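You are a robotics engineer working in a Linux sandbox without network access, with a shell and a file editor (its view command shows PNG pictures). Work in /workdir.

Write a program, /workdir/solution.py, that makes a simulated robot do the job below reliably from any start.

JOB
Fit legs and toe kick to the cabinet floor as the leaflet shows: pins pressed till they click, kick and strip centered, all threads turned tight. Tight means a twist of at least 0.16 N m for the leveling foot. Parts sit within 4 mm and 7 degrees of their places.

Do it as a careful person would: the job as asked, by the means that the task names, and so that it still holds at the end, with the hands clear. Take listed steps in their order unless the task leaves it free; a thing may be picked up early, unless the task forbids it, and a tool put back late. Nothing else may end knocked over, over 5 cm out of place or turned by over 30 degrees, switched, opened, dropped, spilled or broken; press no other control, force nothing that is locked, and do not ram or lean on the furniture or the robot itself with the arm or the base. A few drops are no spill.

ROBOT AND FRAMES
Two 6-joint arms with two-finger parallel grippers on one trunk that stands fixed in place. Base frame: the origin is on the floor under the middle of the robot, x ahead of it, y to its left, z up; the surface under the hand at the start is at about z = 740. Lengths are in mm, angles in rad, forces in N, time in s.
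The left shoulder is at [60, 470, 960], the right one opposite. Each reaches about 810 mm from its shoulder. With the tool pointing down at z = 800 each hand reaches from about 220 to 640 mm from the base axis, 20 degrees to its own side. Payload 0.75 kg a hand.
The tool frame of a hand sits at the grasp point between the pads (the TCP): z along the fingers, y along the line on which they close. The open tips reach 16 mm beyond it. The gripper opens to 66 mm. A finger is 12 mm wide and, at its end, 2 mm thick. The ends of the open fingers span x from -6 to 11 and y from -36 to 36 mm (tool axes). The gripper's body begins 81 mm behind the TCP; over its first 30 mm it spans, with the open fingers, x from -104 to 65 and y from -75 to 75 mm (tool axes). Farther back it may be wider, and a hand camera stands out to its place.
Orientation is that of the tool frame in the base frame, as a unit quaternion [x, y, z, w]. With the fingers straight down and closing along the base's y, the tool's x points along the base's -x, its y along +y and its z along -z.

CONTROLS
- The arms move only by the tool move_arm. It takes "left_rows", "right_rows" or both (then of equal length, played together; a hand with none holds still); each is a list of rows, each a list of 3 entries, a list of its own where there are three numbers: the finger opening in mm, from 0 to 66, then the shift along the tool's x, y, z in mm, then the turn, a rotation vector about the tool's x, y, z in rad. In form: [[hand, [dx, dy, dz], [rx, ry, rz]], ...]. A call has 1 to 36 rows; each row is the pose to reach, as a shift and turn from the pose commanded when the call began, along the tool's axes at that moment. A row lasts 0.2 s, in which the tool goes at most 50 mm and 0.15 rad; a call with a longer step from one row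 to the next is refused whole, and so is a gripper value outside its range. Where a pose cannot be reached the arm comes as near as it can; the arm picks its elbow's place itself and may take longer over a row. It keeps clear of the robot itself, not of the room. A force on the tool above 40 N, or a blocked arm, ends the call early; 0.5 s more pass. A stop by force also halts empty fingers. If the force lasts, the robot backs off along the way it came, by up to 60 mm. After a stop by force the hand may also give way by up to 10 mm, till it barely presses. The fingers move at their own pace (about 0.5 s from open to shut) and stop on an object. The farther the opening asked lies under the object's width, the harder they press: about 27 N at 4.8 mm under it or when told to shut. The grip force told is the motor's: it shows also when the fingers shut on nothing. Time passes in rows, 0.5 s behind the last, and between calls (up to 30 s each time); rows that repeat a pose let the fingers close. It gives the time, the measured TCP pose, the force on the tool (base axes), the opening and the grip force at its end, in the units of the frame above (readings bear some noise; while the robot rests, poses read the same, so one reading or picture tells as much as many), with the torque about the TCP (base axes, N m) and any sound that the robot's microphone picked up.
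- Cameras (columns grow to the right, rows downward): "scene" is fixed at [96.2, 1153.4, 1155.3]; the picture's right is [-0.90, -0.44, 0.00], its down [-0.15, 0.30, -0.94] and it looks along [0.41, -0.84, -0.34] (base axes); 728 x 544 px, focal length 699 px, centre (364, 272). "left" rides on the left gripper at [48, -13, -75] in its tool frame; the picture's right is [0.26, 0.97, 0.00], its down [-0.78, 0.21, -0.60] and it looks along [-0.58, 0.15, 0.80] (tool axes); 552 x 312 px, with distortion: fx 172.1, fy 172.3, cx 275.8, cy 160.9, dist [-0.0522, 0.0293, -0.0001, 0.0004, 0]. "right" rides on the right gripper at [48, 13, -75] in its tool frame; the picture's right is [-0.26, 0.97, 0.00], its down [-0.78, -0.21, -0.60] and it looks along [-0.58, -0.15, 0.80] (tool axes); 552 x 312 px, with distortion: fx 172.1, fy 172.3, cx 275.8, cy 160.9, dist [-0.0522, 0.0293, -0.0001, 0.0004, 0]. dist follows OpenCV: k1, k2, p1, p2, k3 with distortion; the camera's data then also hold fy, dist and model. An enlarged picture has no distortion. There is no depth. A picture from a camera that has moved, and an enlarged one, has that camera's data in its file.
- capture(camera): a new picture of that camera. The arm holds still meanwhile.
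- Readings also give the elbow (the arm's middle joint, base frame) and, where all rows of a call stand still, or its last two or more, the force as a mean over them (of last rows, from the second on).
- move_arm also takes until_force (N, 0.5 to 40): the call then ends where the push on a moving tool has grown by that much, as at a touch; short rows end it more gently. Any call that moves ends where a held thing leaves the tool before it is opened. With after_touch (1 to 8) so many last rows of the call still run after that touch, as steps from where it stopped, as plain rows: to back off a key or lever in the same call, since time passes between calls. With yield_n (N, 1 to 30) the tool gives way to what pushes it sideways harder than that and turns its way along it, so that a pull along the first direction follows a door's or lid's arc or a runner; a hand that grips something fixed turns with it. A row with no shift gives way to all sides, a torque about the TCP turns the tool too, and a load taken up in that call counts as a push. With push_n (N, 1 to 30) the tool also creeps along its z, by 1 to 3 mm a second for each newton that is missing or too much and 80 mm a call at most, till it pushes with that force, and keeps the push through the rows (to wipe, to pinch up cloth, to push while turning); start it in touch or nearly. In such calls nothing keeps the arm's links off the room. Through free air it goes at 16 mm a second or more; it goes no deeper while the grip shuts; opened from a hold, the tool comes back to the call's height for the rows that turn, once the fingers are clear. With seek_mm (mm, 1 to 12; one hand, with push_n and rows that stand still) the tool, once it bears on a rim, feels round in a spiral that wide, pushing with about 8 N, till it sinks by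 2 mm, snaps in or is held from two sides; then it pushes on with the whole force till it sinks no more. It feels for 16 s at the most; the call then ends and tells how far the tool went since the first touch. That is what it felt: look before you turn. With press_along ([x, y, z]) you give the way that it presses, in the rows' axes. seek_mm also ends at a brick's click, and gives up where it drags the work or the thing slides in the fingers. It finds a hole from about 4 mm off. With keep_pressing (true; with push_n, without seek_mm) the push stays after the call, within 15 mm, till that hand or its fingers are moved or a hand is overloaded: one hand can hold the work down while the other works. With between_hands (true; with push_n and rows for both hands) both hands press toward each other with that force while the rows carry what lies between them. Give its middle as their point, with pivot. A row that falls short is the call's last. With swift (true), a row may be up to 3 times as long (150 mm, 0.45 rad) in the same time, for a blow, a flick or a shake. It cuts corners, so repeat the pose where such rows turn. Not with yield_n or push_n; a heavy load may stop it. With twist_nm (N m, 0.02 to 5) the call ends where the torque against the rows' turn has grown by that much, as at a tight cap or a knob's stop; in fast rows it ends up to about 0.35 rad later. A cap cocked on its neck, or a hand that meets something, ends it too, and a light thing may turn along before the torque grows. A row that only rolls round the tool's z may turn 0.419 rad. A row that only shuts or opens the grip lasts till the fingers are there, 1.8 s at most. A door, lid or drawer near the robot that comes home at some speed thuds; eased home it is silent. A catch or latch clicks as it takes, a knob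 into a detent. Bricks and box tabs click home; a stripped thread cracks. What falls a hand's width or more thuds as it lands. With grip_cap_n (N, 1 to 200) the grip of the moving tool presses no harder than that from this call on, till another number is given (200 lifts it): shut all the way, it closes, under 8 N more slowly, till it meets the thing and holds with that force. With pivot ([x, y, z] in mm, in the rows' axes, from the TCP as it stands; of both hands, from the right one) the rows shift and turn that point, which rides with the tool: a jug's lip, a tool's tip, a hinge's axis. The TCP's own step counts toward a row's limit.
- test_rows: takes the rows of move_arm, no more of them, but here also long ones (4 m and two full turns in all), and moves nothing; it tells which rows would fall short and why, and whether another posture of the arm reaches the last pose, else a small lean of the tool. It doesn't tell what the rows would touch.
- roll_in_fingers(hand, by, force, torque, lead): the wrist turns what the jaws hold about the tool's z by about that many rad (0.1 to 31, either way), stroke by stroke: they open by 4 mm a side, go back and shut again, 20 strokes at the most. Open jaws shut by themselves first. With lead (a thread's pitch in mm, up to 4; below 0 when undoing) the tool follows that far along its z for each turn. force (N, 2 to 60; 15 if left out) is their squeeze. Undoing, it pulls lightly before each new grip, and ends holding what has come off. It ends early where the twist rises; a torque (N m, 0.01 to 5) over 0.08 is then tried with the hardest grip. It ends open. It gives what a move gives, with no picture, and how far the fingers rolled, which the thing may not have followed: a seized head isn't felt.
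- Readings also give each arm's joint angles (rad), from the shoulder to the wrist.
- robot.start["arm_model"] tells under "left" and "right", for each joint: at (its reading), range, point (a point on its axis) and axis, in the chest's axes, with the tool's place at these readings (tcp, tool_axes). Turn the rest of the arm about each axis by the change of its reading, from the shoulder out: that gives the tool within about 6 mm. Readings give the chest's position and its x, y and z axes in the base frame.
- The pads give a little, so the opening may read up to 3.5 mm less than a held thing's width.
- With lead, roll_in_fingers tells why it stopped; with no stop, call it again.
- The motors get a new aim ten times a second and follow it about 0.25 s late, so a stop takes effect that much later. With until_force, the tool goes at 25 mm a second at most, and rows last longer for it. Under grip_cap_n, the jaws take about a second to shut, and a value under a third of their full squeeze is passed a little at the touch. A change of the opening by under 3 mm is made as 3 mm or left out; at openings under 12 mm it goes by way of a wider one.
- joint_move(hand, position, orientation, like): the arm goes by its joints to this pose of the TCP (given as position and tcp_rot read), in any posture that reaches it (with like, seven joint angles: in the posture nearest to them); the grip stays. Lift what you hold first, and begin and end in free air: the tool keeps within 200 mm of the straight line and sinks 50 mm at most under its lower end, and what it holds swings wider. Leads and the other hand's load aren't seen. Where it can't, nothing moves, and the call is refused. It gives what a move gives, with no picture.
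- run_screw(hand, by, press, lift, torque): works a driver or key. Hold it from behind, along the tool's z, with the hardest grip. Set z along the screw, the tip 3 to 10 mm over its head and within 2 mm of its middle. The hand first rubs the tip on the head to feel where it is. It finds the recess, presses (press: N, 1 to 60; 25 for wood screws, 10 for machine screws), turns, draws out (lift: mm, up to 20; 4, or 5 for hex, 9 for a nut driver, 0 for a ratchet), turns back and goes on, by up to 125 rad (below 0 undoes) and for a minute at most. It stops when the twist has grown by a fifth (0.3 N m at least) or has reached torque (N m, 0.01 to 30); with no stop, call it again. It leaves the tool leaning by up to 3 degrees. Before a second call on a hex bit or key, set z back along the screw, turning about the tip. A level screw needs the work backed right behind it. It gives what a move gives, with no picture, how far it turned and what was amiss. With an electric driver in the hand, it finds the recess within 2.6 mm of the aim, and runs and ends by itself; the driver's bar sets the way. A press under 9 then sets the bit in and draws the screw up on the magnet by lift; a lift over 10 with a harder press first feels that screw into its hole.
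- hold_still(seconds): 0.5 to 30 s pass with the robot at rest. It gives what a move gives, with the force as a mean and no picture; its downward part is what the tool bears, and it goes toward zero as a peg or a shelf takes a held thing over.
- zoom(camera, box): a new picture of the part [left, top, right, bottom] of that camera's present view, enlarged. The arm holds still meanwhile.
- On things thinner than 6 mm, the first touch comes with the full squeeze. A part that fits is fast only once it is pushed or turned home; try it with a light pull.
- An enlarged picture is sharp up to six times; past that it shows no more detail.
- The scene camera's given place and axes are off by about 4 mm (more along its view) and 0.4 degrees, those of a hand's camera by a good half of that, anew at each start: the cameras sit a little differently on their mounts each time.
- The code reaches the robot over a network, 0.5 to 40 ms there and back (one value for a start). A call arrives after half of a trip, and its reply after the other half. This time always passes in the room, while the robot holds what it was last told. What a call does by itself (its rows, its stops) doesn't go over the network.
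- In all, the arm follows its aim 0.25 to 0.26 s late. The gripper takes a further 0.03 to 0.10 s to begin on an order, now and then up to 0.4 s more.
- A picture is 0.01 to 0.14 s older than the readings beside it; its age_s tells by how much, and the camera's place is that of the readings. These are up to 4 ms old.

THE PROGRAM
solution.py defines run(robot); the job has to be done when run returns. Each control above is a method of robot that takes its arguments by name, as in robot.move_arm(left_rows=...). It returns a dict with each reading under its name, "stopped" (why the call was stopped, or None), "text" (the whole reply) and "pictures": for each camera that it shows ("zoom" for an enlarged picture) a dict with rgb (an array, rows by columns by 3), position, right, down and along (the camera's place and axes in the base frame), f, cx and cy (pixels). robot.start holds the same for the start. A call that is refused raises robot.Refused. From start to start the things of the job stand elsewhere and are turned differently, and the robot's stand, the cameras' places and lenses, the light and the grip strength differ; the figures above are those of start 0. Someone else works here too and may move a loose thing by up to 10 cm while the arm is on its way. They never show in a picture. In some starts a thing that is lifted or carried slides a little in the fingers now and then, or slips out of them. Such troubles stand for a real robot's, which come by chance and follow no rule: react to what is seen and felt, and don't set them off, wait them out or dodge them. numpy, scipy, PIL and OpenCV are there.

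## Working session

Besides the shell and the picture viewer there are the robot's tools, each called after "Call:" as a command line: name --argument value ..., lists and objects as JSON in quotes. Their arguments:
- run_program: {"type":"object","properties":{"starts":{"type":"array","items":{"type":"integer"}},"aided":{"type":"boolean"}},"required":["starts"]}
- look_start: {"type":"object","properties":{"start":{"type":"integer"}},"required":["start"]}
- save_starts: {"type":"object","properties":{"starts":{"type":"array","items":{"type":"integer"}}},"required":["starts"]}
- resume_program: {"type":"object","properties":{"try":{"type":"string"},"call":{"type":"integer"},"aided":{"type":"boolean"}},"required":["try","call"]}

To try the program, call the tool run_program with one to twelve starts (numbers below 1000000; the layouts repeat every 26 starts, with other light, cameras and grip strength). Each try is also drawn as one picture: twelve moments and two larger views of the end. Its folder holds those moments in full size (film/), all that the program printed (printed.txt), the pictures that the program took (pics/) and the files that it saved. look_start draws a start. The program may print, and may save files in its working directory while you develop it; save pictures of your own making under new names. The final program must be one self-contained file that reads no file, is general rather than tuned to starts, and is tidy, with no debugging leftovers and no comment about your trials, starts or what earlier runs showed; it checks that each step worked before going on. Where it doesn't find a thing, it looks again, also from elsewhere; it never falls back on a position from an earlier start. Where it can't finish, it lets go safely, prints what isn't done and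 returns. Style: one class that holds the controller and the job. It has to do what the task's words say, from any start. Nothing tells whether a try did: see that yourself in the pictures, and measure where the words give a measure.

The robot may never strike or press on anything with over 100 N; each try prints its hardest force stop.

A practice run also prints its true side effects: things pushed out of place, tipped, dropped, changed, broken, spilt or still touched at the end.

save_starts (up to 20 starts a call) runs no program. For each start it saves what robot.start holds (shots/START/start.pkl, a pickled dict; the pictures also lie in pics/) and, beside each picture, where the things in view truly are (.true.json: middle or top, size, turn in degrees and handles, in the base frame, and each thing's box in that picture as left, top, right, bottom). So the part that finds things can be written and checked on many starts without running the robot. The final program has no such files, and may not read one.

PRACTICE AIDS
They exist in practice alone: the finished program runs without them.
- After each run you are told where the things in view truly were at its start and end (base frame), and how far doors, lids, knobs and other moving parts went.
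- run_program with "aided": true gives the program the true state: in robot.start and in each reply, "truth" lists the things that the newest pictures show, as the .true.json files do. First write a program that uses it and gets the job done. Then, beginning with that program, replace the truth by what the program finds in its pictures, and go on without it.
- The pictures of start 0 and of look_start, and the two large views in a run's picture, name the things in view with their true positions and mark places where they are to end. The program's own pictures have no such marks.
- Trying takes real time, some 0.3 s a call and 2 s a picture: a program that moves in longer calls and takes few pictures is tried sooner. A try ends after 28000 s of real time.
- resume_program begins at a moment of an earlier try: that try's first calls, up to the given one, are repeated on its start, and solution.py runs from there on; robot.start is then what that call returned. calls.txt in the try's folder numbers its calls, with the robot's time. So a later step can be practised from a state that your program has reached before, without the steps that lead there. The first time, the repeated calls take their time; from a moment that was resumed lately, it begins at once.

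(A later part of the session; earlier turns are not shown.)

```bash
cd /workdir; cat src/e_grasp.py src/f_arm.py
```

```text
# ---------------------------------------------------------------- ways to hold a part

# Point on the part, line along which the fingers close, width there, where that point lies on the pads (x, z),
# and the price of fitting the part with that pinch. Spare pinches only serve to fetch a part from an awkward place.
SPARE = np.inf
PINCHES = {
    'socket': [((0, 0, 15), axis, 36.9, (PAD_X, 8), 0) for axis in (EX, EY)],
    'pin': [((0, 0, 7), EY, 16., (PAD_X, 12), 0), ((0, 0, 0), EZ, 28.3, (PAD_X, 12), SPARE)],
    'leg': [((0, 0, 72), EY, 28., (PAD_X, 2), 0)],
    'clip': [((0, 0, 14), EX, 37., (PAD_X, 7), 0), ((0, 33, 19), EX, 28., (PAD_X, 4), SPARE),
             *(((x, 30.1, 19.5), EY, 31.4, (PAD_X, 12), SPARE) for x in (-4.5, 4.5))],
    'foot': [((0, 0, 20), EY, 46., (0, 7), 0)],
    'kick': [((x, 0, 63), EY, 12., (PAD_X, 3), abs(x) / 30) for x in (0, 20, -20, 40, -40)],
    'strip': [((x, 0, 9), EY, 19.2, (PAD_X, 11), abs(x) / 30) for x in (0, 30, -30, 60, -60)],
}
# Fingers need not close square on a part, which then swings into line: the leans and twists that serve, in degrees.
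LEANS = {'kick': range(-24, 25, 2), 'strip': range(-24, 25, 2), 'socket': range(-18, 19, 6), 'clip': range(-18, 19, 6),
         'leg': range(-12, 13, 6)}
TWISTS = dict.fromkeys(('socket', 'pin', 'leg', 'clip'), range(-24, 25, 8))
# A bar is hooked in: it leans about its outer lower edge, comes down beside its place and is pushed over.
BARS = {'kick': Record(edge=np.array([0, 6., 0]), lean=15 * DEG, aside=-3.5),
        'strip': Record(edge=np.array([0, 6.5, 0]), lean=13 * DEG, aside=4.)}


@lru_cache(None)
def holds(kind):
    """All ways to hold a part: its pose in the tool frame and the width between the pads."""
    found = []
    for point, axis, width, (x, z), price in PINCHES[kind]:
        for y in (axis, -axis):
            for angle in np.arange(-180, 180, 30 if axis[2] else 5) * DEG:
                way = turn(y * angle) @ (EX if axis[2] else -EZ)
                T = inv(frame(point, np.transpose([np.cross(y, way), y, way])) @ frame([-x, 0, -z]))
                if play(kind, T, width + 4) > .2 and (price < SPARE or play(kind, T, width + 14) > 2):
                    found.append(Record(T=T, width=width, point=point, pinch=apply(T, point), price=price))
    return found


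def play(kind, T, opening):
    """The room between the open hand and a part that lies at T in the tool frame."""
    return distance(SHAPES[kind], apply(inv(T), hand_points(2 * int(opening / 2)))).min()


def twins(kind, T):
    """The poses that look the same as T."""
    count = FOLDS.get(kind, 1) or 24
    return [T @ frame(R=turn(EZ * 2 * PI * k / count)) for k in range(count)]


def swung(kind, T, lean, twist):
    """For each hold, the pose into which a part at T swings as fingers that lean and are twisted close on it."""
    points = apply(T, [hold.point for hold in holds(kind)])
    axes = np.array([hold.T[1, :3] for hold in holds(kind)]) @ T[:3, :3].T
    lift = np.array([EZ * (hold.width / 2 + 4) * abs(np.sin(lean)) for hold in holds(kind)])
    R = turn(EZ * twist) @ Rotation.from_rotvec(unit(np.cross(EZ, axes)) * lean).as_matrix()
    poses = np.tile(T, (len(R), 1, 1))
    poses[:, :3, :3], poses[:, :3, 3] = R @ T[:3, :3], points + lift + np.einsum('hij,hj->hi', R, T[:3, 3] - points)
    return poses


def hooked(kind, lean, aside, height):
    """The pose of a bar on its way in, in the frame of its seat; lean and aside are shares of the full ones."""
    bar = BARS[kind]
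    return frame(bar.edge + [0, aside * bar.aside, height], turn(-EX * lean * bar.lean)) @ frame(-bar.edge)


def over(value, limit, scale):
    return (np.maximum(value - limit, 0) / scale) ** 2


def strain(q, T):
    """How awkward postures are: a leaning tool, a stretched elbow, a straight or far turned wrist."""
    q = np.moveaxis(q, -1, 0)
    return (over(np.arccos(np.clip(-T[..., 2, 2], -1, 1)), 0, .5) + over(.85, q[2], .18) + over(.6, q[4], .25)
            + over(abs(q[3]), 1.2, .6) + over(abs(q[5]), 1.6, .9) + over(q[4], 1.85, .2))


def cheapest_stops(cost, extra):
    """The cheapest way from the first row's place to the second's, by way of up to two of the other rows.

    cost tells how hard each hold (column) is at each place, extra is the price of a further carry.
    Returns the total and the (place, hold) pairs at which the part is taken and set down.
    """
    holding, trail, best = cost[0], [[(0, h)] for h in range(cost.shape[1])], (np.inf, [])
    for carries in range(3 if len(cost) > 2 else 1):
        if carries:
            lying = holding + cost[2:]
            again = lying.min(1)[:, None] + cost[2:] + extra
            came = lying.argmin(1)
            trail = [trail[came[r]] + [(r + 2, came[r]), (r + 2, h)] for h, r in enumerate(again.argmin(0))]
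            holding = again.min(0)
        total = holding + cost[1]
        if total.min() < best[0]:
            best = total.min(), trail[total.argmin()] + [(1, total.argmin())]
        if best[0] < (carries + 1) * extra:
            break
    return best

SWEEPS = {
    'left': [(560, 130), (680, 200), (760, 400), (730, 620), (650, 400), (610, 640), (530, 400), (490, 640),
             (410, 400), (380, 640), (300, 400), (290, 620)],
    'right': [(560, 20), (680, -90), (670, -320), (550, -110), (550, -340), (430, -90), (430, -340), (310, -90), (310, -320)],
}


CLUTCH, TIGHT = 19., .3
Trouble = RuntimeError


class CabinetBase:
    """Controls both arms and does the job."""

    def __init__(self, robot):
        self.robot = robot
        self.mishaps = (Trouble, ValueError, robot.Refused)
        self.arms = {hand: Record(error=np.zeros(18), opening=66., held=None, white=None, trim=np.zeros(6),
                                  synced=False)
                     for hand in SIDE}
        self.things = [Record(kind='platform', T=frame(), fitted=False)]
        self.panel = None
        self.fitted = {}
        self.sightings = []
        self.vacant = []
        self.clicks = 0
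        self.scene = lens_of(robot.start['pictures']['scene'])
        self.note(robot.start)
        for hand, arm in self.arms.items():
            arm.lens = lens_of(robot.start['pictures'][hand])
            arm.given_mount = inv(arm.read) @ arm.lens.given
            arm.mount = arm.finger_mount = arm.given_mount
            arm.command = arm.read

    # ------------------------------------------------------------ readings

    def note(self, reply):
        self.clicks += any(word in reply.get('text', '').partition('heard')[2] for word in ('snap', 'click'))
        for hand, arm in self.arms.items():
            if hand + '_position' in reply:
                q = np.delete(reply[hand + '_joint angles'], 2)
                arm.read = frame(reply[hand + '_position'], forward(hand, q)[:3, :3])
                arm.q = inverse(hand, arm.read)
                arm.width = reply[hand + '_opening']
                arm.force = np.array(reply.get(hand + '_mean force', reply[hand + '_force']))
                arm.torque = np.array(reply[hand + '_wrist_torque'])
        return reply

    def pose_at(self, hand, q):
        """Where the tool truly is at read joint angles q."""
        return forward(hand, q + joint_error(hand, q, self.arms[hand].error))

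    def tool(self, hand):
        return self.pose_at(hand, self.arms[hand].q)

    def joints_for(self, hand, T, slack=0.):
        """Joint readings that put the tool truly at T, or None where the arm can't."""
        true = inverse(hand, T)
        if ((true < LOWEST_JOINTS - .12) | (true > HIGHEST_JOINTS + .12)).any():
            return None
        error = self.arms[hand].error
        q = true - joint_error(hand, true - error[:6], error)
        inside = (q > LOWEST_JOINTS - slack).all() and (q < HIGHEST_JOINTS + slack).all()
        return q if inside and true[2] > LOWEST_JOINTS[2] - slack else None

    # ------------------------------------------------------------ free space

    def clearance(self, points, skip=()):
        """How far points stay from the table and the known things, up to 40 mm."""
        least = min(40., points[:, 2].min() - TABLE)
        low, high = points.min(0) - least, points.max(0) + least
        carried = [arm.held.thing for arm in self.arms.values() if arm.held]
        for thing in self.things:
            s = SHAPES[thing.kind]
            middle = apply(thing.T, s.middle)
            reach = abs(thing.T[:3, :3]) @ (s.high - s.middle)
            if (middle + reach < low).any() or (middle - reach > high).any():
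                continue
            near = points[(abs(points - middle) < reach + max(least, 0)).all(1)]
            if len(near) and not any(thing is other for other in (*skip, *carried)):
                least = min(least, distance(s, apply(inv(thing.T), near)).min())
        return least

    def bulk(self, hand, opening=None, held=True):
        """Points of the hand and what it holds, in the tool frame."""
        arm = self.arms[hand]
        points = hand_points(2 * int(np.ceil((max(arm.opening, arm.width) if opening is None else opening) / 2)))
        if held and arm.held:
            points = np.vstack([points, apply(arm.held.T, part_points(arm.held.thing.kind))])
        return points

    def line(self, hand, A, B, step=25.):
        """Joint path on which the tool goes straight from A to B, or None."""
        way = gap(B, A)
        count = int(max(1, np.ceil(norm(way[:3]) / step), np.ceil(norm(way[3:]) / .12)))
        path = [self.joints_for(hand, nudged(A, way * k / count), .06) for k in range(1, count + 1)]
        return None if any(q is None for q in path) else path

    def raised(self, hand, T, height):
        """Joint path from T up to a height, drawing in where the arm is too short for that."""
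        if height <= T[2, 3]:
            return []
        inward = unit((shoulder(hand) - T[:3, 3] + T[:3, 2] * HAND) * [1, 1, 0])
        paths = [self.line(hand, T, moved(T, EZ * (height - T[2, 3]) + inward * pull)) for pull in (0, 15, 30, 60, 100, -40)]
        return max((path for path in paths if path), key=lambda path: min(path[-1][2], .6), default=None)

    def route(self, hand, goal, skip=()):
        """The lowest joint path to a tool pose that keeps clear of everything, or None."""
        start, q_start, q_goal = self.tool(hand), self.arms[hand].q, self.joints_for(hand, goal, .06)
        if q_goal is None:
            return None
        points = self.bulk(hand)
        ends = [(T[:3, 3], self.clearance(apply(T, points), skip) - 1.5) for T in (start, goal)]
        low = min(start[2, 3], goal[2, 3])
        for height in low + np.array([0, 25, 50, 80, 110, 150, 190, 240, 300]):
            up, down = self.raised(hand, start, height), self.raised(hand, goal, height)
            if up is None or down is None:
                continue
            a, b = [q_start, *up][-1], [q_goal, *down][-1]
            way = gap(forward(hand, b), forward(hand, a))
            count = int(max(1, norm(way[:3]) / 22, abs(b - a).sum() / .22))
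            path = [*up, *(a + (b - a) * k / count for k in range(1, count + 1)), *[q_goal, *down][-2::-1]]
            for q in path:
                T = self.pose_at(hand, q)
                need = min(16, *(max(free, 0) + .05 * norm(T[:3, 3] - p) for p, free in ends))
                if self.clearance(apply(T, points), skip) < need:
                    break
            else:
                return path
        return None

    # ------------------------------------------------------------ motion

    def send(self, hand, poses, **options):
        """Command poses (as the motors read them), one a row; tells whether the call ran through."""
        arm = self.arms[hand]
        steps = [inv(arm.command) @ T for T in poses]
        rows = [[float(arm.opening), s[:3, 3].tolist(), rotvec(s).tolist()] for s in steps]
        reply = self.note(self.robot.move_arm(**{hand + '_rows': rows}, **options))
        whole = not reply['stopped'] and 'out of reach' not in reply['text']
        arm.command, arm.synced = (poses[-1], arm.synced) if whole else (arm.read, False)
        arm.reply = reply
        return whole

    def lead(self, hand, q, direction=0.):
        """How far the joints' aims must lie ahead of q, against sag and against friction in a direction."""
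        weight = weight_on(hand, q)
        return self.arms[hand].trim + SAG * weight + (PLAY + PLAY_UNDER_WEIGHT * abs(weight)) * direction

    def resync(self, hand):
        """Make the commanded pose, which no reading tells, a known one. The hand has to be in free air."""
        arm = self.arms[hand]
        goal = forward(hand, arm.q + self.lead(hand, arm.q))
        self.note(self.robot.joint_move(hand=hand, position=goal[:3, 3].tolist(), like=np.insert(arm.q, 2, 0).tolist(),
                                        orientation=Rotation.from_matrix(goal[:3, :3]).as_quat().tolist()))
        arm.command, arm.synced = goal, True

    def follow(self, hand, path, pace=1., **options):
        """Run along a joint path, starting and ending gently."""
        arm = self.arms[hand]
        knots = np.array([inverse(hand, arm.command), *path])
        poses = [forward(hand, q) for q in knots]
        ways = np.array([gap(b, a) for a, b in zip(poses, poses[1:])])
        cost = np.maximum(np.linalg.norm(ways[:, :3], axis=1) / 44, np.linalg.norm(ways[:, 3:], axis=1) / .12)
        steps = abs(np.diff(knots, axis=0)).max(1) / np.interp(np.minimum(knots[1:, 2], knots[:-1, 2]), [.4, .9], [.06, .2])
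        cost = np.r_[0, np.cumsum(np.maximum(cost, steps) + 1e-6)] / pace
        speeds = np.ones(int(np.ceil(cost[-1] + .9)))
        speeds[[0, -1]] = .55
        marks = np.cumsum(speeds) / speeds.sum() * cost[-1]
        rows = [forward(hand, [np.interp(m, cost, j) for j in knots.T]) for m in marks]
        while rows:
            turned = [norm(rotvec(inv(arm.command) @ T)) for T in rows[:36]]
            count = next((k for k, a in enumerate(turned) if a > 2.7), len(turned))
            if not self.send(hand, rows[:count], **options):
                return False
            rows = rows[count:]
        return True

    def travel(self, hand, goal, skip=()):
        """Go to a pose through free air. Joint friction can read as a touch, so a stop is followed by a slower try."""
        arm = self.arms[hand]
        for pace in (.6 if arm.held else 1., .3):
            if not arm.synced:
                self.resync(hand)
            path = self.route(hand, goal, skip)
            if path is None:
                raise Trouble('no free way for the %s hand' % hand)
            arm.trim *= max(.3, 1 - norm(path[-1] - arm.q))
            if self.follow(hand, [q + self.lead(hand, q) for q in path], pace):
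                return
            if arm.held and not self.grips(hand):
                break
        raise Trouble('the %s hand was stopped on its way' % hand)

    def grips(self, hand):
        """Whether the opening still is that of the part that was taken."""
        arm = self.arms[hand]
        return -5 < arm.width - arm.held.hold.width < 2.5

    def set_fingers(self, hand, opening, **options):
        arm = self.arms[hand]
        arm.opening = float(np.clip(opening, 0, 66))
        self.send(hand, [arm.command], **options)

    def park(self, hand):
        goal = frame([300, 520 * SIDE[hand], 1010], pointing(0))
        if norm(self.tool(hand)[:3, 3] - goal[:3, 3]) > 30:
            self.travel(hand, goal)
```

```bash
cd /workdir; cat src/g_look.py src/h_plan.py
```

```text
    # ------------------------------------------------------------ looking

    def snap(self, hand, box):
        """An enlarged picture of a part of the hand camera's view."""
        arm = self.arms[hand]
        view = make_view(self.robot.zoom(camera=hand, box=[float(b) for b in box])['pictures']['zoom'])
        arm.read = view.given @ inv(arm.given_mount)
        arm.q = inverse(hand, arm.read)
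        view.hand, view.q, view.width = hand, arm.q, int(round(arm.width))
        self.locate(view)
        return view

    def locate(self, view):
        """Give a view its camera pose, as far as the arm's errors are known by now."""
        view.tool = self.pose_at(view.hand, view.q)
        view.T = view.tool @ self.arms[view.hand].mount
        view.screens = [(fingers(view.width, 1.5), view.tool)]
        view.white = self.arms[view.hand].white

    def look(self, hand, points, margin=10.):
        """A picture enlarged around world points, with a margin in mm."""
        return self.snap(hand, box_around(self.arms[hand].lens, self.tool(hand) @ self.arms[hand].mount, points, margin))

    def look_across(self, points, margin=10.):
        """A picture of the fixed camera, enlarged around world points."""
        box = box_around(self.scene, self.scene.T, points, margin)
        view = make_view(self.robot.zoom(camera='scene', box=box)['pictures']['zoom'])
        view.T = self.scene.T @ inv(self.scene.given) @ view.given
        view.screens = [(part, self.tool(hand)) for hand, arm in self.arms.items() for part in (fingers(int(arm.width), 1.5), BODY)]
        return view

    def align_scene(self):
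        """Correct the fixed camera's pose by where it sees the panel."""
        view = self.look_across(apply(self.panel.T, part_points('panel')), 25)
        others = screens_of(t for t in self.things if t is not self.panel)
        shifts = square(24, 24, 3) @ view.T[:3, :3].T
        start = best_votes('panel', [self.panel.T], [view], shifts, 3, others)[0][1]
        found = fit(SHAPES['panel'], self.panel.T, spread(10, .6), [view], others, 6, start)
        if found.score > .35:
            self.scene.T = self.panel.T @ inv(found.T) @ self.scene.T

    def viewpoint(self, hand, aim, reach, R):
        """The tool pose with axes R from which aim shows just above the finger tips, reach away."""
        sight = R @ unit([-.2, .08 * SIDE[hand], 1])
        return frame(aim - sight * reach - R @ self.arms[hand].mount[:3, 3], R)

    def overlook(self, hand, aim, reach=330., yaw=0., tilt=0., roll=0.):
        """Go to look down on a point, leaning more where the arm is short, and take a wide picture."""
        away = np.asarray(aim) - shoulder(hand)
        outward = np.cross(unit(away * [1, 1, 0]), EZ)
        for lean in np.array([0, 8, 16, 24, 32, 40, -10, -20]) * DEG:
            goal = self.viewpoint(hand, aim, reach, turn(outward * lean) @ pointing(yaw, tilt, roll))
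            if self.joints_for(hand, goal) is not None and self.clearance(apply(goal, self.bulk(hand))) > 25:
                self.travel(hand, goal)
                size = self.arms[hand].lens.size
                return self.snap(hand, size[[0, 1, 0, 1]] * [.24, 0, .76, .52])
        return None

    # ------------------------------------------------------------ calibration

    def measure_fingers(self, hand):
        """Fix the camera's place on the hand by where it sees the finger tips."""
        arm = self.arms[hand]
        view = self.look(hand, apply(self.tool(hand), [[0, -36, 8], [0, 36, 8]]), 14)
        view.T, view.screens = arm.given_mount, []
        model, prior = finger_tips(arm.width), spread(2.5, .2, lever=FINGER_TIP)
        tips = max((fit(model, frame(), prior, [view], blur=9, start=frame([x, y, 0]))
                    for x in (-2.5, 0, 2.5) for y in (-2.5, 0, 2.5)), key=lambda found: found.score)
        if tips.score > .6:
            arm.mount = arm.finger_mount = moved(arm.given_mount, FINGER_TIP - apply(tips.T, FINGER_TIP))
        return tips.score > .6

    def panel_guesses(self, view):
        """Poses of the panel that would explain a blue label in the view."""
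        r, g, b = np.moveaxis(smoothed(view) + 1, 2, 0)
        blue = cv2.morphologyEx(((b > 1.15 * r) & (b > .95 * g)).astype(np.uint8), cv2.MORPH_CLOSE, np.ones((3, 3)))
        for contour in cv2.findContours(blue, cv2.RETR_EXTERNAL, cv2.CHAIN_APPROX_NONE)[0]:
            middle, size, angle = cv2.minAreaRect(on_plane(view, contour[:, 0], PANEL_TOP)[:, :2].astype(np.float32))
            if 95 < max(size) < 175 and 10 < min(size) < 34:
                for half in (0, PI):
                    R = turn(EZ * (angle * DEG + half + (size[0] < size[1]) * PI / 2))
                    yield frame([*middle, PANEL_TOP], R) @ frame([0, -62, 0])

    def sight_panel(self, view):
        """Find the panel in a view however wrong the arm reads, and learn the arm's errors from it."""
        panel, loose = SHAPES['panel'], spread(40, 8)
        best = fit(panel, self.panel.T, loose, [view], blur=12) if self.panel else Record(score=0)
        for guess in self.panel_guesses(view):
            for tilt in np.array([(0, 0), (4, 0), (-4, 0), (0, 4), (0, -4), (5, 5), (-5, 5), (5, -5), (-5, -5)]) * DEG:
                if best.score < .62:
                    start = nudged(guess @ frame([0, 62, 0]), np.r_[0, 0, 0, tilt, 0]) @ frame([0, -62, 0])
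                    best = max(best, fit(panel, start, loose, [view], blur=14), key=lambda found: found.score)
        if best.score < .55 or best.seen < 120:
            return False
        if self.panel is None:
            self.panel = Record(kind='panel', T=upright(best.T, PANEL_TOP), fitted=True)
            self.things.append(self.panel)
        noise = best.cov + spread(.5, .07, lever=view.T[:3, 3] - best.T[:3, 3])
        self.sightings.append((view.hand, view.q, inv(view.T) @ best.T, np.linalg.cholesky(np.linalg.inv(noise)).T))
        self.solve_errors()
        return True

    def solve_errors(self):
        """The joint errors, camera turns and panel pose that best explain all sightings of the panel."""
        scale = np.r_[np.r_[2, 2, 2, 4, 4, 4, np.full(6, .5), np.full(6, .25), np.full(3, .25)] * DEG, .15, .15, .3]
        tips, panel = frame(FINGER_TIP), self.panel.T

        def unpack(x):
            for arm, part in zip(self.arms.values(), x[3:].reshape(2, -1) * scale):
                arm.error = part[:18]
                arm.mount = tips @ frame(part[21:], turn(part[18:21])) @ inv(tips) @ arm.finger_mount
            self.panel.T = nudged(panel, np.r_[x[:2], 0, 0, 0, x[2] * DEG])

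        def misfit(x):
            unpack(x)
            return np.concatenate([x[3:]] + [
                weight @ gap(self.pose_at(hand, q) @ self.arms[hand].mount @ seen, self.panel.T)
                for hand, q, seen, weight in self.sightings])

        unpack(least_squares(misfit, np.zeros(3 + 2 * len(scale)), loss='soft_l1', f_scale=2., max_nfev=15).x)

    def calibrate(self, hand):
        """Look at the panel from several postures; returns the views."""
        side, views, good = SIDE[hand], [], 0
        for aim in ((430, 130), (380, 60), (380, 220), (480, 130), (330, 130), (430, -40), (430, 320)):
            if self.panel is None:
                views.append(self.overlook(hand, [*aim, TABLE], 350, -.6 * side))
                if views[-1] and not self.sight_panel(views[-1]):
                    self.sight_panel(self.snap(hand, [0, 0, *self.arms[hand].lens.size]))
        if self.panel is None:
            raise Trouble('the panel was not found')
        for yaw, tilt, roll, reach in ((-50, 0, 0, 330), (5, 10, -22, 300), (-110, 18, 12, 300), (-165, -10, 20, 300),
                                       (-70, -15, 0, 300), (-30, 25, 15, 320), (-90, 5, -15, 330), (-10, 0, 0, 330)):
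            if good < 5:
                aim = self.panel.T[:3, 3] + [15, 20 * side, 0]
                views.append(self.overlook(hand, aim, reach, yaw * DEG * side, tilt * DEG, roll * DEG * side))
                good += bool(views[-1]) and self.sight_panel(views[-1])
        if good < 3:
            raise Trouble('the %s hand could not be calibrated' % hand)
        return [view for view in views if view]

    def sweep(self, hand, spots):
        views = [self.overlook(hand, [*spot, TABLE]) for spot in spots]
        return [view for view in views if view]

    def survey(self):
        """Calibrate both arms, take pictures of the whole table and find the things on it."""
        views = []
        self.things = [thing for thing in self.things if thing.kind in ('platform', 'panel')]
        self.park('right')
        for hand, spots in SWEEPS.items():
            for yaw, y in ((0, 420), (-1, 300), (-.5, 150)):
                self.overlook(hand, [400, y * SIDE[hand], TABLE], yaw=yaw * SIDE[hand])
                if self.measure_fingers(hand):
                    break
            self.set_fingers(hand, 0)
            own = self.calibrate(hand) + self.sweep(hand, spots)
            self.park(hand)
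            self.arms[hand].white = table_colour(own, self.panel.T)
            views += own
        for view in views:
            self.locate(view)
        for kind in ('kick', 'strip', 'block'):
            bar = find_bar(kind, views, screens_of(self.things), TABLE + 6 * (kind == 'kick'))
            if bar.score > .45:
                self.things.append(bar)
                if kind == 'kick':
                    self.things.append(Record(kind='stand', T=moved(bar.T, -6 * EZ), fitted=False))
                    self.things.append(find_leaflet(views, bar.T[:3, 3], screens_of(self.things)))
        for kind in ('pin', 'socket', 'foot', 'clip', 'leg'):
            self.things += find_parts(kind, views, self.things, LOOKS[kind][0])
        self.align_scene()

    def rediscover(self, thing, place):
        """Look for a part that is not where it was: around a place at first, then all over the table."""
        self.things = [other for other in self.things if other is not thing]
        kind, near = thing.kind, 'left' if place[1] > 0 else 'right'
        ghosts = [a for a in self.vacant if a.kind == kind and sum(norm(middle_of(a) - middle_of(b)) < 15 for b in self.vacant) > 1]
        views, best = [], Record(score=0.)
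        rounds = [(near, place[:2] + np.array([(55, 0), (-55, 0)])),
                  (near, place[:2] + np.array([(130, 90), (130, -90), (-110, 90), (-110, -90)])),
                  *((hand, [*SWEEPS[hand], (430, 130), (310, 130)]) for hand in sorted(SIDE, key=near.__ne__))]
        for (hand, spots), enough in zip(rounds, (.55, .5, .5, .42)):
            self.park(OTHER[hand])
            self.arms[hand].opening = 0.
            views += self.sweep(hand, spots)
            if kind in BARS:
                found = (find_bar(kind, views, screens_of(self.things), level) for level in (TABLE, TABLE + 6, PANEL_TOP))
            else:
                found = (part for downs, panel in ((None, None), (DOWNS[kind], None), (DOWNS[kind], self.panel))
                         for part in find_parts(kind, views, self.things + ghosts, 1, downs, panel))
            for part in found:
                best = max(best, part, key=lambda part: part.score)
                if best.score > .6:
                    break
            if best.score > enough:
                thing.T = best.T
                self.things.append(thing)
                return
        raise Trouble('a %s was not found' % kind)

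    def follow_panel(self, hand):
        """Find the panel again, and move the parts that are fitted to it along."""
        arm, shape = self.arms[hand], SHAPES['panel']
        for aside, yaw in ((0, -50), (90, 0), (-90, -90)):
            view = self.overlook(hand, self.panel.T[:3, 3] + aside * EY, 350, yaw * DEG * SIDE[hand])
            if view is None:
                continue
            if arm.held:
                view.screens.append((SHAPES[arm.held.thing.kind], self.carried(hand)))
            poses = [self.panel.T @ frame(R=turn(EZ * a * DEG)) for a in range(-24, 25, 3)]
            fits = []
            for T in [self.panel.T, *(T for _, T in best_votes('panel', poses, [view], square(110, 110, 5), 5)[:3])]:
                parts = [(s, T @ inv(self.panel.T) @ P) for s, P in screens_of(self.fitted.values())]
                fits.append(fit(shape, T, slide(8, 3), [view], parts, 8))
            found = max(fits, key=lambda found: found.score * min(found.seen, 150))
            if found.score > .5 and found.seen > 80:
                change = upright(found.T, PANEL_TOP) @ inv(self.panel.T)
                for thing in (self.panel, *self.fitted.values()):
                    thing.T = change @ thing.T
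                return
        raise Trouble('the panel was not found again')

    # ------------------------------------------------------------ planning

    def hardness(self, hand, tools, rise=45.):
        """The strain of the arm at tool poses; infinite where it can't get there from rise above."""
        high, offset = tools.copy(), self.arms[hand].error[:6]
        high[..., 2, 3] += rise
        able = tools[..., 2, 2] < -.45
        for T in (high, tools):
            true = inverse(hand, T)
            q = true - offset
            able &= ((q > LOWEST_JOINTS + .02) & (q < HIGHEST_JOINTS - .02)).all(-1) & (true[..., 2] > LOWEST_JOINTS[2])
        return np.where(able, strain(q, tools), np.inf)

    def crowding(self, tool, opening, skip):
        """The price of little room for the hand at a pose."""
        points = apply(tool, hand_points(2 * int(opening / 2)))
        near = np.linalg.norm(points - apply(tool, FINGER_TIP), axis=1) < opening / 2 + 25
        tips, body = self.clearance(points[near], skip), self.clearance(points[~near], skip)
        return over(5, tips, 4) + over(12, body, 4) if tips > 0 and body > 3 else np.inf

    def rests(self, thing, goal):
        """Poses, grouped by looks, in which a part can be set down at free places."""
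        kind, s = thing.kind, SHAPES[thing.kind]
        if kind in BARS:
            return [twins(kind, self.panel.T @ LANES[kind])]
        spots = np.array([[x, y, TABLE] for x in range(275, 640, 25) for y in range(-300, 630, 25)], float)
        edge = distance(SHAPES['panel'], apply(inv(self.panel.T), spots + 9 * EZ) * [1, 1, 0] - 9 * EZ)
        local = abs(apply(inv(self.panel.T), spots)[:, :2])
        inside = (local < SHAPES['panel'].high[:2] - s.radius).all(1)
        spots[inside, 2] = PANEL_TOP
        room = np.min([distance(SHAPES[t.kind], apply(inv(t.T), spots + EZ * z)) for t in self.things
                       if t is not thing and t is not self.panel for z in (3, 14)], 0)
        room = np.where(inside, room, np.minimum(room, edge + 10))
        need = norm((s.high - s.low)[:2]) / 2 + 26
        spots, room = spots[room > need], np.minimum(room[room > need], need + 40)
        reach = [np.linalg.norm(spots - shoulder(hand), axis=1) for hand in SIDE]
        chosen = []
        for far, count in ((np.maximum(*reach), 8), (np.linalg.norm(spots - middle_of(thing), axis=1) / 2, 4),
                           (np.linalg.norm(spots - goal[:3, 3], axis=1) / 2, 4)):
            chosen += list(np.argsort(far - room)[:count])
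        down = DOWNS[kind][0]
        folds = (FOLDS.get(kind, 1) or 24) if down[2] < 0 else 1
        return [[resting(kind, down, spot, 2 * PI * (k / 24 + n / folds), spot[2]) for n in range(folds)]
                for spot in spots[np.unique(chosen)] for k in range(24 // folds)]

    def plan(self, thing, goals, rise, relay=True):
        """The first carry on the easiest way of a part to one of the goals, or None.

        Where one carry can't do it, the part is set down on the way and taken anew, maybe by the other hand.
        """
        kind = thing.kind
        sources = [(T, lean * DEG, twist * DEG) for T in twins(kind, thing.T)
                   for lean in LEANS.get(kind, [0]) for twist in TWISTS.get(kind, [0])]
        places = [[T for T, _, _ in sources], goals] + (self.rests(thing, goals[0]) if relay else [])
        poses, first = np.concatenate(places), np.cumsum([0] + [len(place) for place in places])
        choices = [(hand, hold) for hand in SIDE for hold in holds(kind)]
        backs = np.array([inv(hold.T) for hold in holds(kind)])
        tools = poses[:, None] @ backs
        level = (kind in BARS) | (abs(tools[..., 2, 1]) < .2)
        tools[:first[1]] = np.array([swung(kind, *source) for source in sources]) @ backs
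        cost = np.full((len(poses), 2, len(backs)), np.inf)
        p, h = np.nonzero(level & (tools[..., 2, 2] < -.45))
        for k, hand in enumerate(SIDE):
            cost[p, k, h] = self.hardness(hand, tools[p, h], np.where(p < first[1], 40, rise))
        cost = cost.reshape(len(poses), -1)
        cost[:first[1]] += [[over(abs(lean), 0, .12) + over(abs(twist), 0, .2) + bool(lean or twist)] for _, lean, twist in sources]
        cost[first[1]:first[2]] = 1.5 * cost[first[1]:first[2]] + [hold.price for _, hold in choices]
        cost[first[2]:] += [hold.price == SPARE for _, hold in choices]

        def opening(p, n, hold):
            misfit = abs(np.array(sources[p][1:])).sum() if n == 0 and kind != 'strip' else 0
            return min(66., hold.width + (8 if n == 1 else 14) + 28 * misfit)

        least, checked = np.minimum.reduceat(cost, first[:-1]), set()
        while True:
            total, stops = cheapest_stops(least, 3.)
            stances = [(first[n] + cost[first[n]:first[n + 1], h].argmin(), n, h) for n, h in stops]
            if checked.issuperset(stances):
                break
            for p, n, h in set(stances) - checked:
                tool, room = tools[p, h % len(backs)], opening(p, n, choices[h][1])
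                fouls = n == 0 and play(kind, inv(tool) @ poses[p], room) < 0
                cost[p, h] += np.inf if fouls else self.crowding(tool, room, [thing])
                least[n, h] = cost[first[n]:first[n + 1], h].min()
            checked.update(stances)
        if not stances:
            return None
        (p, _, h), (end, _, _) = stances[:2]
        hand, hold = choices[h]
        return Record(cost=total, thing=thing, hand=hand, hold=hold, source=poses[p], opening=opening(p, 0, hold),
                      stance=inv(poses[p]) @ tools[p, h % len(backs)], goal=poses[end], way=end - first[1],
                      last=len(stances) == 2)

    def easiest(self, tools, opening, skip=()):
        """The hand and the pose, out of some tool poses, that are the easiest."""
        best = np.inf, None, None
        for hand in SIDE:
            cost = self.hardness(hand, np.array(tools))
            for k in np.argsort(cost):
                if cost[k] < best[0]:
                    best = min(best, (cost[k] + self.crowding(tools[k], opening, skip), hand, tools[k]), key=lambda b: b[0])
        if best[1] is None:
            raise Trouble('no hand reaches the place')
        return best[1:]
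```

```bash
cd /workdir; cat src/i_pick.py src/j_place.py
```

```text
    # ------------------------------------------------------------ fine motion

    def glide(self, hand, path, pace=.3, load=0., **options):
        """Follow a joint path with the aim led by what sag and friction hold back, and by load at its end."""
        lead = self.lead(hand, path[-1], np.clip((path[-1] - path[0]) / (.5 * PLAY), -1, 1))
        return self.follow(hand, [*(q + lead for q in path), path[-1] + lead + load], pace, **options)

    def slide_to(self, hand, goal, pace=.3, load=0., start=None):
        """Move the tool straight to a pose."""
        path = self.line(hand, self.tool(hand) if start is None else start, goal)
        if path is None:
            raise Trouble('the %s hand cannot reach its aim' % hand)
        first = self.arms[hand].q if start is None else self.joints_for(hand, start, .1)
        if not self.glide(hand, [first, *path], pace, load):
            raise Trouble('the %s hand met something' % hand)
        return path[-1] - self.arms[hand].q

    def trace(self, hand, poses, pace, load=0., **options):
        """Go through close-set tool poses under a steady load; tells whether nothing stopped the hand."""
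        path = [self.joints_for(hand, T, .1) for T in poses]
        if any(q is None for q in path):
            raise Trouble('the %s hand cannot reach its aim' % hand)
        lead = [self.lead(hand, q, np.clip((q - p) / PLAY, -1, 1)) for p, q in zip(path, path[1:])]
        return self.follow(hand, [q + ahead + load for q, ahead in zip(path, lead[:1] + lead)], pace, **options)

    def lower(self, hand, goal, lift=15., pace=.4):
        """Come down on a pose from lift above it, every joint moving, so that friction acts the same each time."""
        arm = self.arms[hand]
        q, top = self.joints_for(hand, goal, .08), self.joints_for(hand, moved(goal, EZ * lift), .15)
        if q is None or top is None:
            raise Trouble('the %s hand cannot reach its aim' % hand)
        way = np.where(abs(q - top) < 2.5 * PLAY, 2.5 * PLAY * np.where(q - top < -.004, -1, 1), q - top)
        back, lead = self.lead(hand, q, np.sign(q - way - arm.q)), self.lead(hand, q, np.sign(way))
        if not self.follow(hand, [arm.q + back, q - way + back, q - way + lead, q + lead], pace):
            raise Trouble('the %s hand met something' % hand)
        return q - arm.q

    def learn(self, hand, short, share=1.):
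        arm = self.arms[hand]
        arm.trim = np.clip(arm.trim + share * short, -.07, .07)

    def load(self, hand, force, point):
        """How far the joints' aims must lie ahead to press with force at a world point."""
        _, axes, pivots = chain(hand, self.arms[hand].q)
        return np.cross(axes, (point - pivots) / 1000) @ force / STIFFNESS

    def settle(self, hand, goal, point=FINGER_TIP, sideways=1., upright=1.5, tries=4):
        """Bring a point of the tool to where it belongs at goal, learning what the soft joints leave undone."""
        arm = self.arms[hand]
        free = max(arm.force[2], 4)
        for attempt in range(tries):
            short = self.lower(hand, goal) if attempt or self.tool(hand)[2, 3] < goal[2, 3] + 12 else self.slide_to(hand, goal, .4)
            miss = apply(goal, point) - apply(self.tool(hand), point)
            if arm.force[2] > free + 8 and miss[2] < 0:
                break
            self.learn(hand, short, .8 if attempt < 2 else .5)
            if norm(miss[:2]) < sideways and abs(miss[2]) < upright:
                break
        return miss

    def hover(self, hand, goal, skip=()):
        """Travel to above a pose and come down on it."""
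        above = moved(goal, EZ * 15)
        self.travel(hand, above if self.joints_for(hand, above, .06) is not None else goal, skip)
        self.learn(hand, self.lower(hand, goal, pace=.5))

    def rise(self, hand, height, pace=.5):
        path = self.raised(hand, self.tool(hand), self.tool(hand)[2, 3] + height)
        if not path or not self.glide(hand, [self.arms[hand].q, *path], pace):
            raise Trouble('the %s hand cannot rise' % hand)

    # ------------------------------------------------------------ picking

    def nearby(self, place, skip=()):
        """Screens of the things around a place."""
        skip = (*skip, *(arm.held.thing for arm in self.arms.values() if arm.held))
        return screens_of([t for t in self.things if not any(t is other for other in skip)
                           and distance(SHAPES[t.kind], apply(inv(t.T), [place]))[0] < 110])

    def sight(self, hand, thing, T):
        """Look closely at a resting thing that should be at T."""
        s, tip = SHAPES[thing.kind], apply(self.tool(hand), FINGER_TIP)
        points = apply(T, part_points(thing.kind))
        view = self.look(hand, points[np.linalg.norm(points - tip, axis=1) < 260], 14)
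        prior = spread([5, 5, 1.5], [.7, .7, 5], lever=apply(T, s.middle) - T[:3, 3])
        return fit(s, T, prior, [view], self.nearby(T[:3, 3], [thing]), view.f / 35)

    def sight_held(self, hand, view=None):
        """Measure how the part lies in the fingers, searching wider where it seems to have slid."""
        arm, held = self.arms[hand], self.arms[hand].held
        s, points = SHAPES[held.thing.kind], apply(held.T, part_points(held.thing.kind))
        if not self.grips(hand):
            raise Trouble('the %s has left the fingers' % held.thing.kind)

        def measure(view, T):
            own = Record(**{**vars(view), 'T': arm.mount, 'screens': [(fingers(view.width, .7), frame())]})
            return fit(s, T, spread([2, .5, 2], [.8, 3, .8], lever=held.hold.pinch - T[:3, 3]), [own], (), view.f / 60)

        near = apply(self.tool(hand), points[np.linalg.norm(points, axis=1) < 130])
        found = measure(view or self.look(hand, near, 8), held.T)
        if found.score < max(.45, .8 * held.score):
            view, pinch = self.look(hand, near, 20), frame(held.hold.pinch)
            found = max((measure(view, pinch @ frame([x, 0, z], turn(EY * a * DEG)) @ inv(pinch) @ held.T)
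                         for x in (0, -6, 6) for z in (0, 5, 10) for a in (0, -10, 10)), key=lambda found: found.score)
        if found.score < .45:
            raise Trouble('the %s does not lie in the fingers as it should' % held.thing.kind)
        held.T, held.score = found.T, found.score

    def pick(self, move):
        """Take a part with the planned hold; tells whether it was where it was thought to be."""
        hand, hold, thing = move.hand, move.hold, move.thing
        arm, tool = self.arms[hand], move.source @ move.stance
        self.park(OTHER[hand])
        arm.opening = min(66., move.opening + 12)
        top = apply(move.source, part_points(thing.kind))[:, 2].max()
        self.hover(hand, moved(tool, EZ * max(top + 18 - apply(tool, FINGER_TIP)[2], 35)))
        found = self.sight(hand, thing, move.source)
        if not credible(thing.kind, found):
            self.vacant.append(Record(kind=thing.kind, T=thing.T))
            self.rediscover(thing, middle_of(thing))
            return False
        thing.T = found.T
        arm.opening = move.opening
        self.settle(hand, found.T @ move.stance, hold.pinch, 1.5, 2., 3)
        grip = inv(self.tool(hand)) @ found.T @ move.stance @ hold.T
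        grip[1, 3] -= apply(grip, hold.point)[1]
        arm.held = Record(thing=thing, hold=hold, T=grip, score=0., source=found.T)
        self.set_fingers(hand, 0, grip_cap_n=200)
        if not self.grips(hand):
            raise Trouble('the fingers missed the %s' % thing.kind)
        self.rise(hand, 30, .35)
        self.sight_held(hand)
        return True

    # ------------------------------------------------------------ placing

    def carried(self, hand):
        """Where the held part is."""
        return self.tool(hand) @ self.arms[hand].held.T

    def lookout(self, hand, target, above, focus):
        """A tool pose near above from which the target shows well around focus, past the held part."""
        arm, s = self.arms[hand], SHAPES[target.kind]
        points, others, best = self.bulk(hand), self.nearby(focus, [target]), (-1, None)
        for up, out, count in ((0, 0, 1), (5, 25, 6), (10, 50, 8), (45, 50, 8)):
            for angle in np.arange(count) * 2 * PI / count:
                T = moved(above, [out * np.cos(angle), out * np.sin(angle), up])
                if self.joints_for(hand, moved(T, EZ * 15)) is None or self.clearance(apply(T, points)) < 6:
                    continue
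                view = Record(T=T @ arm.mount, f=arm.lens.f * 3, centre=arm.lens.centre * 3, size=arm.lens.size * 3,
                              screens=[(fingers(int(arm.width), 1.5), T), (SHAPES[arm.held.thing.kind], T @ arm.held.T)])
                P, _, weight = visible_edges(view, s, target.T, others)
                worth = weight @ np.exp(-(np.linalg.norm(P - focus, axis=1) / 45) ** 2) * (1 - out / 250 - up / 200)
                best = max(best, (worth, T), key=lambda pair: pair[0])
        return above if best[1] is None else best[1]

    def sight_target(self, hand, target, focus):
        """Measure the held part and the thing that it goes to in one picture; None where that isn't seen."""
        held = self.arms[hand].held
        radius = 150 if held.thing.kind in BARS else 50
        own = apply(self.carried(hand), part_points(held.thing.kind))
        own = own[np.linalg.norm(own - self.tool(hand)[:3, 3], axis=1) < 110]
        theirs = apply(target.T, part_points(target.kind))
        view = self.look(hand, np.vstack([own, focus, theirs[np.linalg.norm(theirs - focus, axis=1) < radius]]), 6)
        self.sight_held(hand, view)
        screens = [(SHAPES[held.thing.kind], self.carried(hand)), *self.nearby(focus, [target])]
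        lean = 1. if target.kind in ('leg', 'clip', 'kick') else .25
        prior = spread([2.5, 2.5, .7], [lean, lean, 1.2], lever=focus - target.T[:3, 3])
        found = fit(SHAPES[target.kind], target.T, prior, [view], screens, view.f / 45)
        return found.T if found.score > .45 else None

    def aim(self, hand, target, place, above, focus):
        """Find the target from near above, a pose of the held part; all are given in the panel's frame.

        Returns where the panel is, going by the target, whose own place on it is place.
        """
        for _ in range(3):
            spot = apply(self.panel.T, focus)
            self.hover(hand, self.lookout(hand, target, self.panel.T @ above @ inv(self.arms[hand].held.T), spot))
            T = self.sight_target(hand, target, spot)
            if T is not None:
                return T @ inv(place)
            self.follow_panel(hand)
        raise Trouble('the %s was not seen where it should be' % target.kind)

    def sight_across(self, hand, target, T, nose):
        """Correct how the held part lies to the target, which is at T, by the fixed camera's side view."""
        arm = self.arms[hand]
        held, now = arm.held, self.carried(hand)
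        own, theirs, point = SHAPES[held.thing.kind], SHAPES[target.kind], apply(now, nose)
        points = np.vstack([apply(now, part_points(held.thing.kind)), apply(T, part_points(target.kind))])
        view = self.look_across(points[np.linalg.norm(points - point, axis=1) < 110], 12)
        others = screens_of(t for t in self.things if t is not target and t is not held.thing)
        found = fit(theirs, T, spread(3, .2, lever=point - T[:3, 3]), [view], others + [(own, now)], 12)
        if found.score < .55 or found.seen < 40:
            return
        view.T = T @ inv(found.T) @ view.T
        ray = aligning(EZ, point - apply(self.tool(hand), arm.mount[:3, 3]))
        prior = spread([.6, .6, 1.6], .35, ray, point - now[:3, 3])
        found = fit(own, now, prior, [view], others + [(theirs, T)], 7)
        if found.score > .55:
            held.T = inv(self.tool(hand)) @ found.T

    def peck(self, hand, seat, entry, nose, aside):
        """Try once to dip the held part's nose into its opening, which it meets entry above its seat."""
        back = inv(self.arms[hand].held.T)
        touch, dip = (moved(seat, aside + seat[:3, 2] * (entry - depth)) @ back for depth in (2, 6))
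        self.lower(hand, touch, 17, .3)
        miss = apply(touch @ inv(back), nose) - apply(self.carried(hand), nose)
        self.slide_to(hand, dip, .2, start=touch)
        height = (apply(self.carried(hand), nose) - apply(seat, nose)) @ seat[:3, 2]
        if height < entry - 3:
            return True
        self.rise(hand, 8, .3)
        self.learn(hand, inverse(hand, moved(touch, miss * [1, 1, 0])) - inverse(hand, touch), .5)
        return False

    def enter(self, hand, target, place, way):
        """Bring the held part into its opening and down to place, in the panel's frame; returns that seat."""
        held, nose, entry = self.arms[hand].held, EZ * way.nose, way.entry
        base = inv(self.panel.T) @ target.T
        for attempt in range(4):
            panel = self.aim(hand, target, base, moved(place, EZ * (entry + 20)), apply(place, nose + EZ * entry))
            seat = panel @ place
            self.travel(hand, moved(seat, EZ * (entry + 20)) @ inv(held.T))
            self.settle(hand, moved(seat, EZ * (entry + 5)) @ inv(held.T), apply(held.T, nose), .9, 2.5, 2)
            if attempt % 2 == 0:
                self.sight_across(hand, target, panel @ base, nose)
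            for k in range(4):
                aside = turn(EZ * (attempt + k * 2 * PI / 3)) @ EX * (.6 * (attempt + 1) if k else 0)
                if self.peck(hand, seat, entry, nose, aside):
                    if entry < 20 or self.sink(hand, seat, entry - 13, 2) < 4:
                        return seat
                    self.rise(hand, 12, .3)
        raise Trouble('the %s did not go in' % held.thing.kind)

    def hook(self, hand, target, place, way):
        """Hook the held bar into what takes it and press it down to place, in the panel's frame; returns that seat."""
        held, entry = self.arms[hand].held, way.entry
        kind, base = held.thing.kind, inv(self.panel.T) @ target.T
        for attempt in range(4):
            seat = self.aim(hand, target, base, moved(place, EZ * (entry + 25)), place[:3, 3]) @ place
            wide = (1, 1.5, .6, 1.2)[attempt]

            def tool_at(lean, aside, height):
                return seat @ hooked(kind, lean, aside, height) @ inv(held.T)

            def height():
                return apply(inv(seat) @ self.carried(hand), BARS[kind].edge)[2]

            self.hover(hand, tool_at(1, wide, entry + 20))
            self.settle(hand, tool_at(1, wide, entry + 7), apply(held.T, BARS[kind].edge), 1., 2.5, 2)
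            down = self.load(hand, -3 * EZ, seat[:3, 3] + entry * EZ)
            self.slide_to(hand, tool_at(1, wide, entry - 3), .15, down)
            touch = height()
            over = self.load(hand, -2 * np.sign(BARS[kind].aside) * seat[:3, 1], seat[:3, 3] + entry * EZ)
            if (self.trace(hand, [tool_at(1, aside, entry - 3) for aside in (wide, 0, -.5)], .08, down + over)
                    and self.trace(hand, [tool_at(k / 4, -.5, entry - 8 + 1.25 * k) for k in range(4, -1, -1)], .2, down + over)
                    and touch - height() > 3.5):
                self.shift(hand, seat, max(height() - 3, 3))
                self.sink(hand, seat, 0, way.force)
                if touch - height() > entry - 7:
                    return seat
            self.rise(hand, entry + 15 - height(), .3)
        raise Trouble('the %s did not go in' % kind)

    def sink(self, hand, seat, level, force):
        """Take the held part down to a level above its seat and press on it; returns how far it stays above that."""
        held, up = self.arms[hand].held, seat[:3, 2]
        now = self.carried(hand)
        self.slide_to(hand, moved(now, up * (level - (now - seat)[:3, 3] @ up)) @ inv(held.T), .25,
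                      self.load(hand, -force * up, apply(self.tool(hand), held.hold.pinch)))
        return (self.carried(hand) - seat)[:3, 3] @ up - level

    def relax(self, hand):
        """Stop pressing, without moving."""
        arm = self.arms[hand]
        self.follow(hand, [arm.q + self.lead(hand, arm.q)], .4)

    def release(self, hand, slack=10.):
        arm = self.arms[hand]
        self.relax(hand)
        thing = arm.held.thing
        thing.T = self.carried(hand)
        self.set_fingers(hand, max(arm.width, arm.held.hold.width) + slack)
        arm.held = None
        top = apply(thing.T, part_points(thing.kind))[:, 2].max()
        self.rise(hand, max(30, top + 14 - apply(self.tool(hand), FINGER_TIP)[2]))

    def put_down(self, hand, goal):
        """Set the held part down on a free place."""
        held = self.arms[hand].held
        self.hover(hand, moved(goal, EZ * 14) @ inv(held.T))
        self.slide_to(hand, goal @ inv(held.T), .2, self.load(hand, -4 * EZ, goal[:3, 3]))
        self.release(hand, 14)
        held.thing.T = moved(goal, (held.thing.T - goal)[:3, 3] * [1, 1, 0])

    # ------------------------------------------------------------ checking and finishing

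    def confirm(self, hand, thing, seat):
        """Check by sight that a part stands at its seat, looking from the side if need be."""
        found = self.sight(hand, thing, seat)
        for yaw in (-1., 0.):
            if found.score < .5 or norm(gap(found.T, seat)[:3]) > 3.5:
                self.overlook(hand, apply(seat, SHAPES[thing.kind].middle), 210, yaw * SIDE[hand])
                found = self.sight(hand, thing, seat)
        if found.score < .5 or norm(gap(found.T, seat)[:3]) > 5:
            raise Trouble('the %s is not at its place' % thing.kind)
        return found.T

    def press(self, pin, seat):
        """Press on a pin's head with the shut fingers, harder and harder, till it clicks; tells whether it did."""
        top, clicks = apply(seat, 14 * EZ), self.clicks
        hand, tool = self.easiest([frame(top, pointing(yaw, tilt)) @ frame(-FINGER_TIP)
                                   for yaw in np.arange(12) * PI / 6 for tilt in (0, .2, .4)], 0, [pin])
        self.park(OTHER[hand])
        self.arms[hand].opening = 0.
        self.hover(hand, moved(tool, EZ * 30))
        found = self.sight(hand, pin, seat)
        if found.score > .5:
            tool = moved(tool, (found.T - seat)[:3, 3] * [1, 1, 0])
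        self.settle(hand, moved(tool, EZ * 7), tries=2)
        for force in (13, 19, 25, 31):
            path = [self.arms[hand].q, self.joints_for(hand, tool, .1)]
            if not self.glide(hand, path, .2, self.load(hand, -force * EZ, top)) or self.clicks > clicks:
                break
        self.rise(hand, 30)
        if self.clicks == clicks and found.score > .5:
            raise Trouble('a pin did not click')
        return self.clicks > clicks

    def sight_bar(self, bar):
        """Measure where a seated bar lies on the panel; tells whether it was seen there."""
        s, place = SHAPES[bar.kind], inv(self.panel.T) @ bar.T
        others = screens_of(t for t in self.fitted.values() if t is not bar)
        leans = [frame([0, y, 0], turn(-EX * a * DEG)) for y, a in (((0, 0), (0, 3), (0, 6), (0, -3)) if bar.kind == 'kick'
                                                                    else ((0, 0), (3, 0), (-3, 0)))]
        for end, yaw in ((-1, 0.), (1, 0.), (-1, -.6), (1, -.6)):
            aim = apply(self.panel.T, [125 * end, 40, 60])
            hand = 'left' if aim[1] > 0 else 'right'
            self.park(OTHER[hand])
            self.arms[hand].opening = 0.
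            view = self.overlook(hand, aim, 270, yaw * SIDE[hand])
            if view is None:
                continue
            panel = fit(SHAPES['panel'], self.panel.T, spread([4, 4, 1], .4), [view],
                        others + [(s, bar.T @ lean) for lean in leans], 8)
            prior = spread([.3, 1.5, 1], [2.5, .15, .3], panel.T[:3, :3])
            found = max((fit(s, panel.T @ place @ lean, prior, [view], others, 4) for lean in leans), key=lambda f: f.score)
            length = end_of(view, bar.kind, found.T, end)
            if min(panel.score, found.score) > .5 and length:
                bar.T = self.panel.T @ inv(panel.T) @ found.T @ frame([end * (length - s.high[0]), 0, 0])
                return True
        return False

    def centre(self, bar):
        """Slide a bar along its seat till it is in the middle; tells whether it was in its seat."""
        for _ in range(6):
            if not self.sight_bar(bar):
                return False
            off = (inv(self.panel.T) @ bar.T)[0, 3]
            if abs(off) < 1.4:
                return True
            seat = bar.T @ frame([-off, 0, 0])
            move = self.plan(bar, twins(bar.kind, seat), 20, False)
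            if move is None:
                break
            hand, hold, arm = move.hand, move.hold, self.arms[move.hand]
            tool = move.source @ move.stance
            self.park(OTHER[hand])
            arm.opening = hold.width + 18
            self.hover(hand, moved(tool, EZ * 45))
            self.settle(hand, tool, hold.pinch, 1., 1.5, 3)
            arm.held = Record(thing=bar, hold=hold, T=inv(self.tool(hand)) @ bar.T, score=0., source=bar.T)
            self.set_fingers(hand, 0, grip_cap_n=200)
            self.shift(hand, seat, 4)
            self.sink(hand, seat, 0, 3)
            self.release(hand)
            bar.T = seat
        raise Trouble('the %s could not be centred' % bar.kind)

    def shift(self, hand, seat, level):
        """Bring the held bar to the middle of its seat, at a level above it."""
        goal = seat @ frame(EZ * level)
        for _ in range(3):
            short = self.slide_to(hand, goal @ inv(self.arms[hand].held.T), .15)
            if abs((goal - self.carried(hand))[:3, 3] @ seat[:3, 0]) < .6:
                break
            self.learn(hand, short, .7)
```

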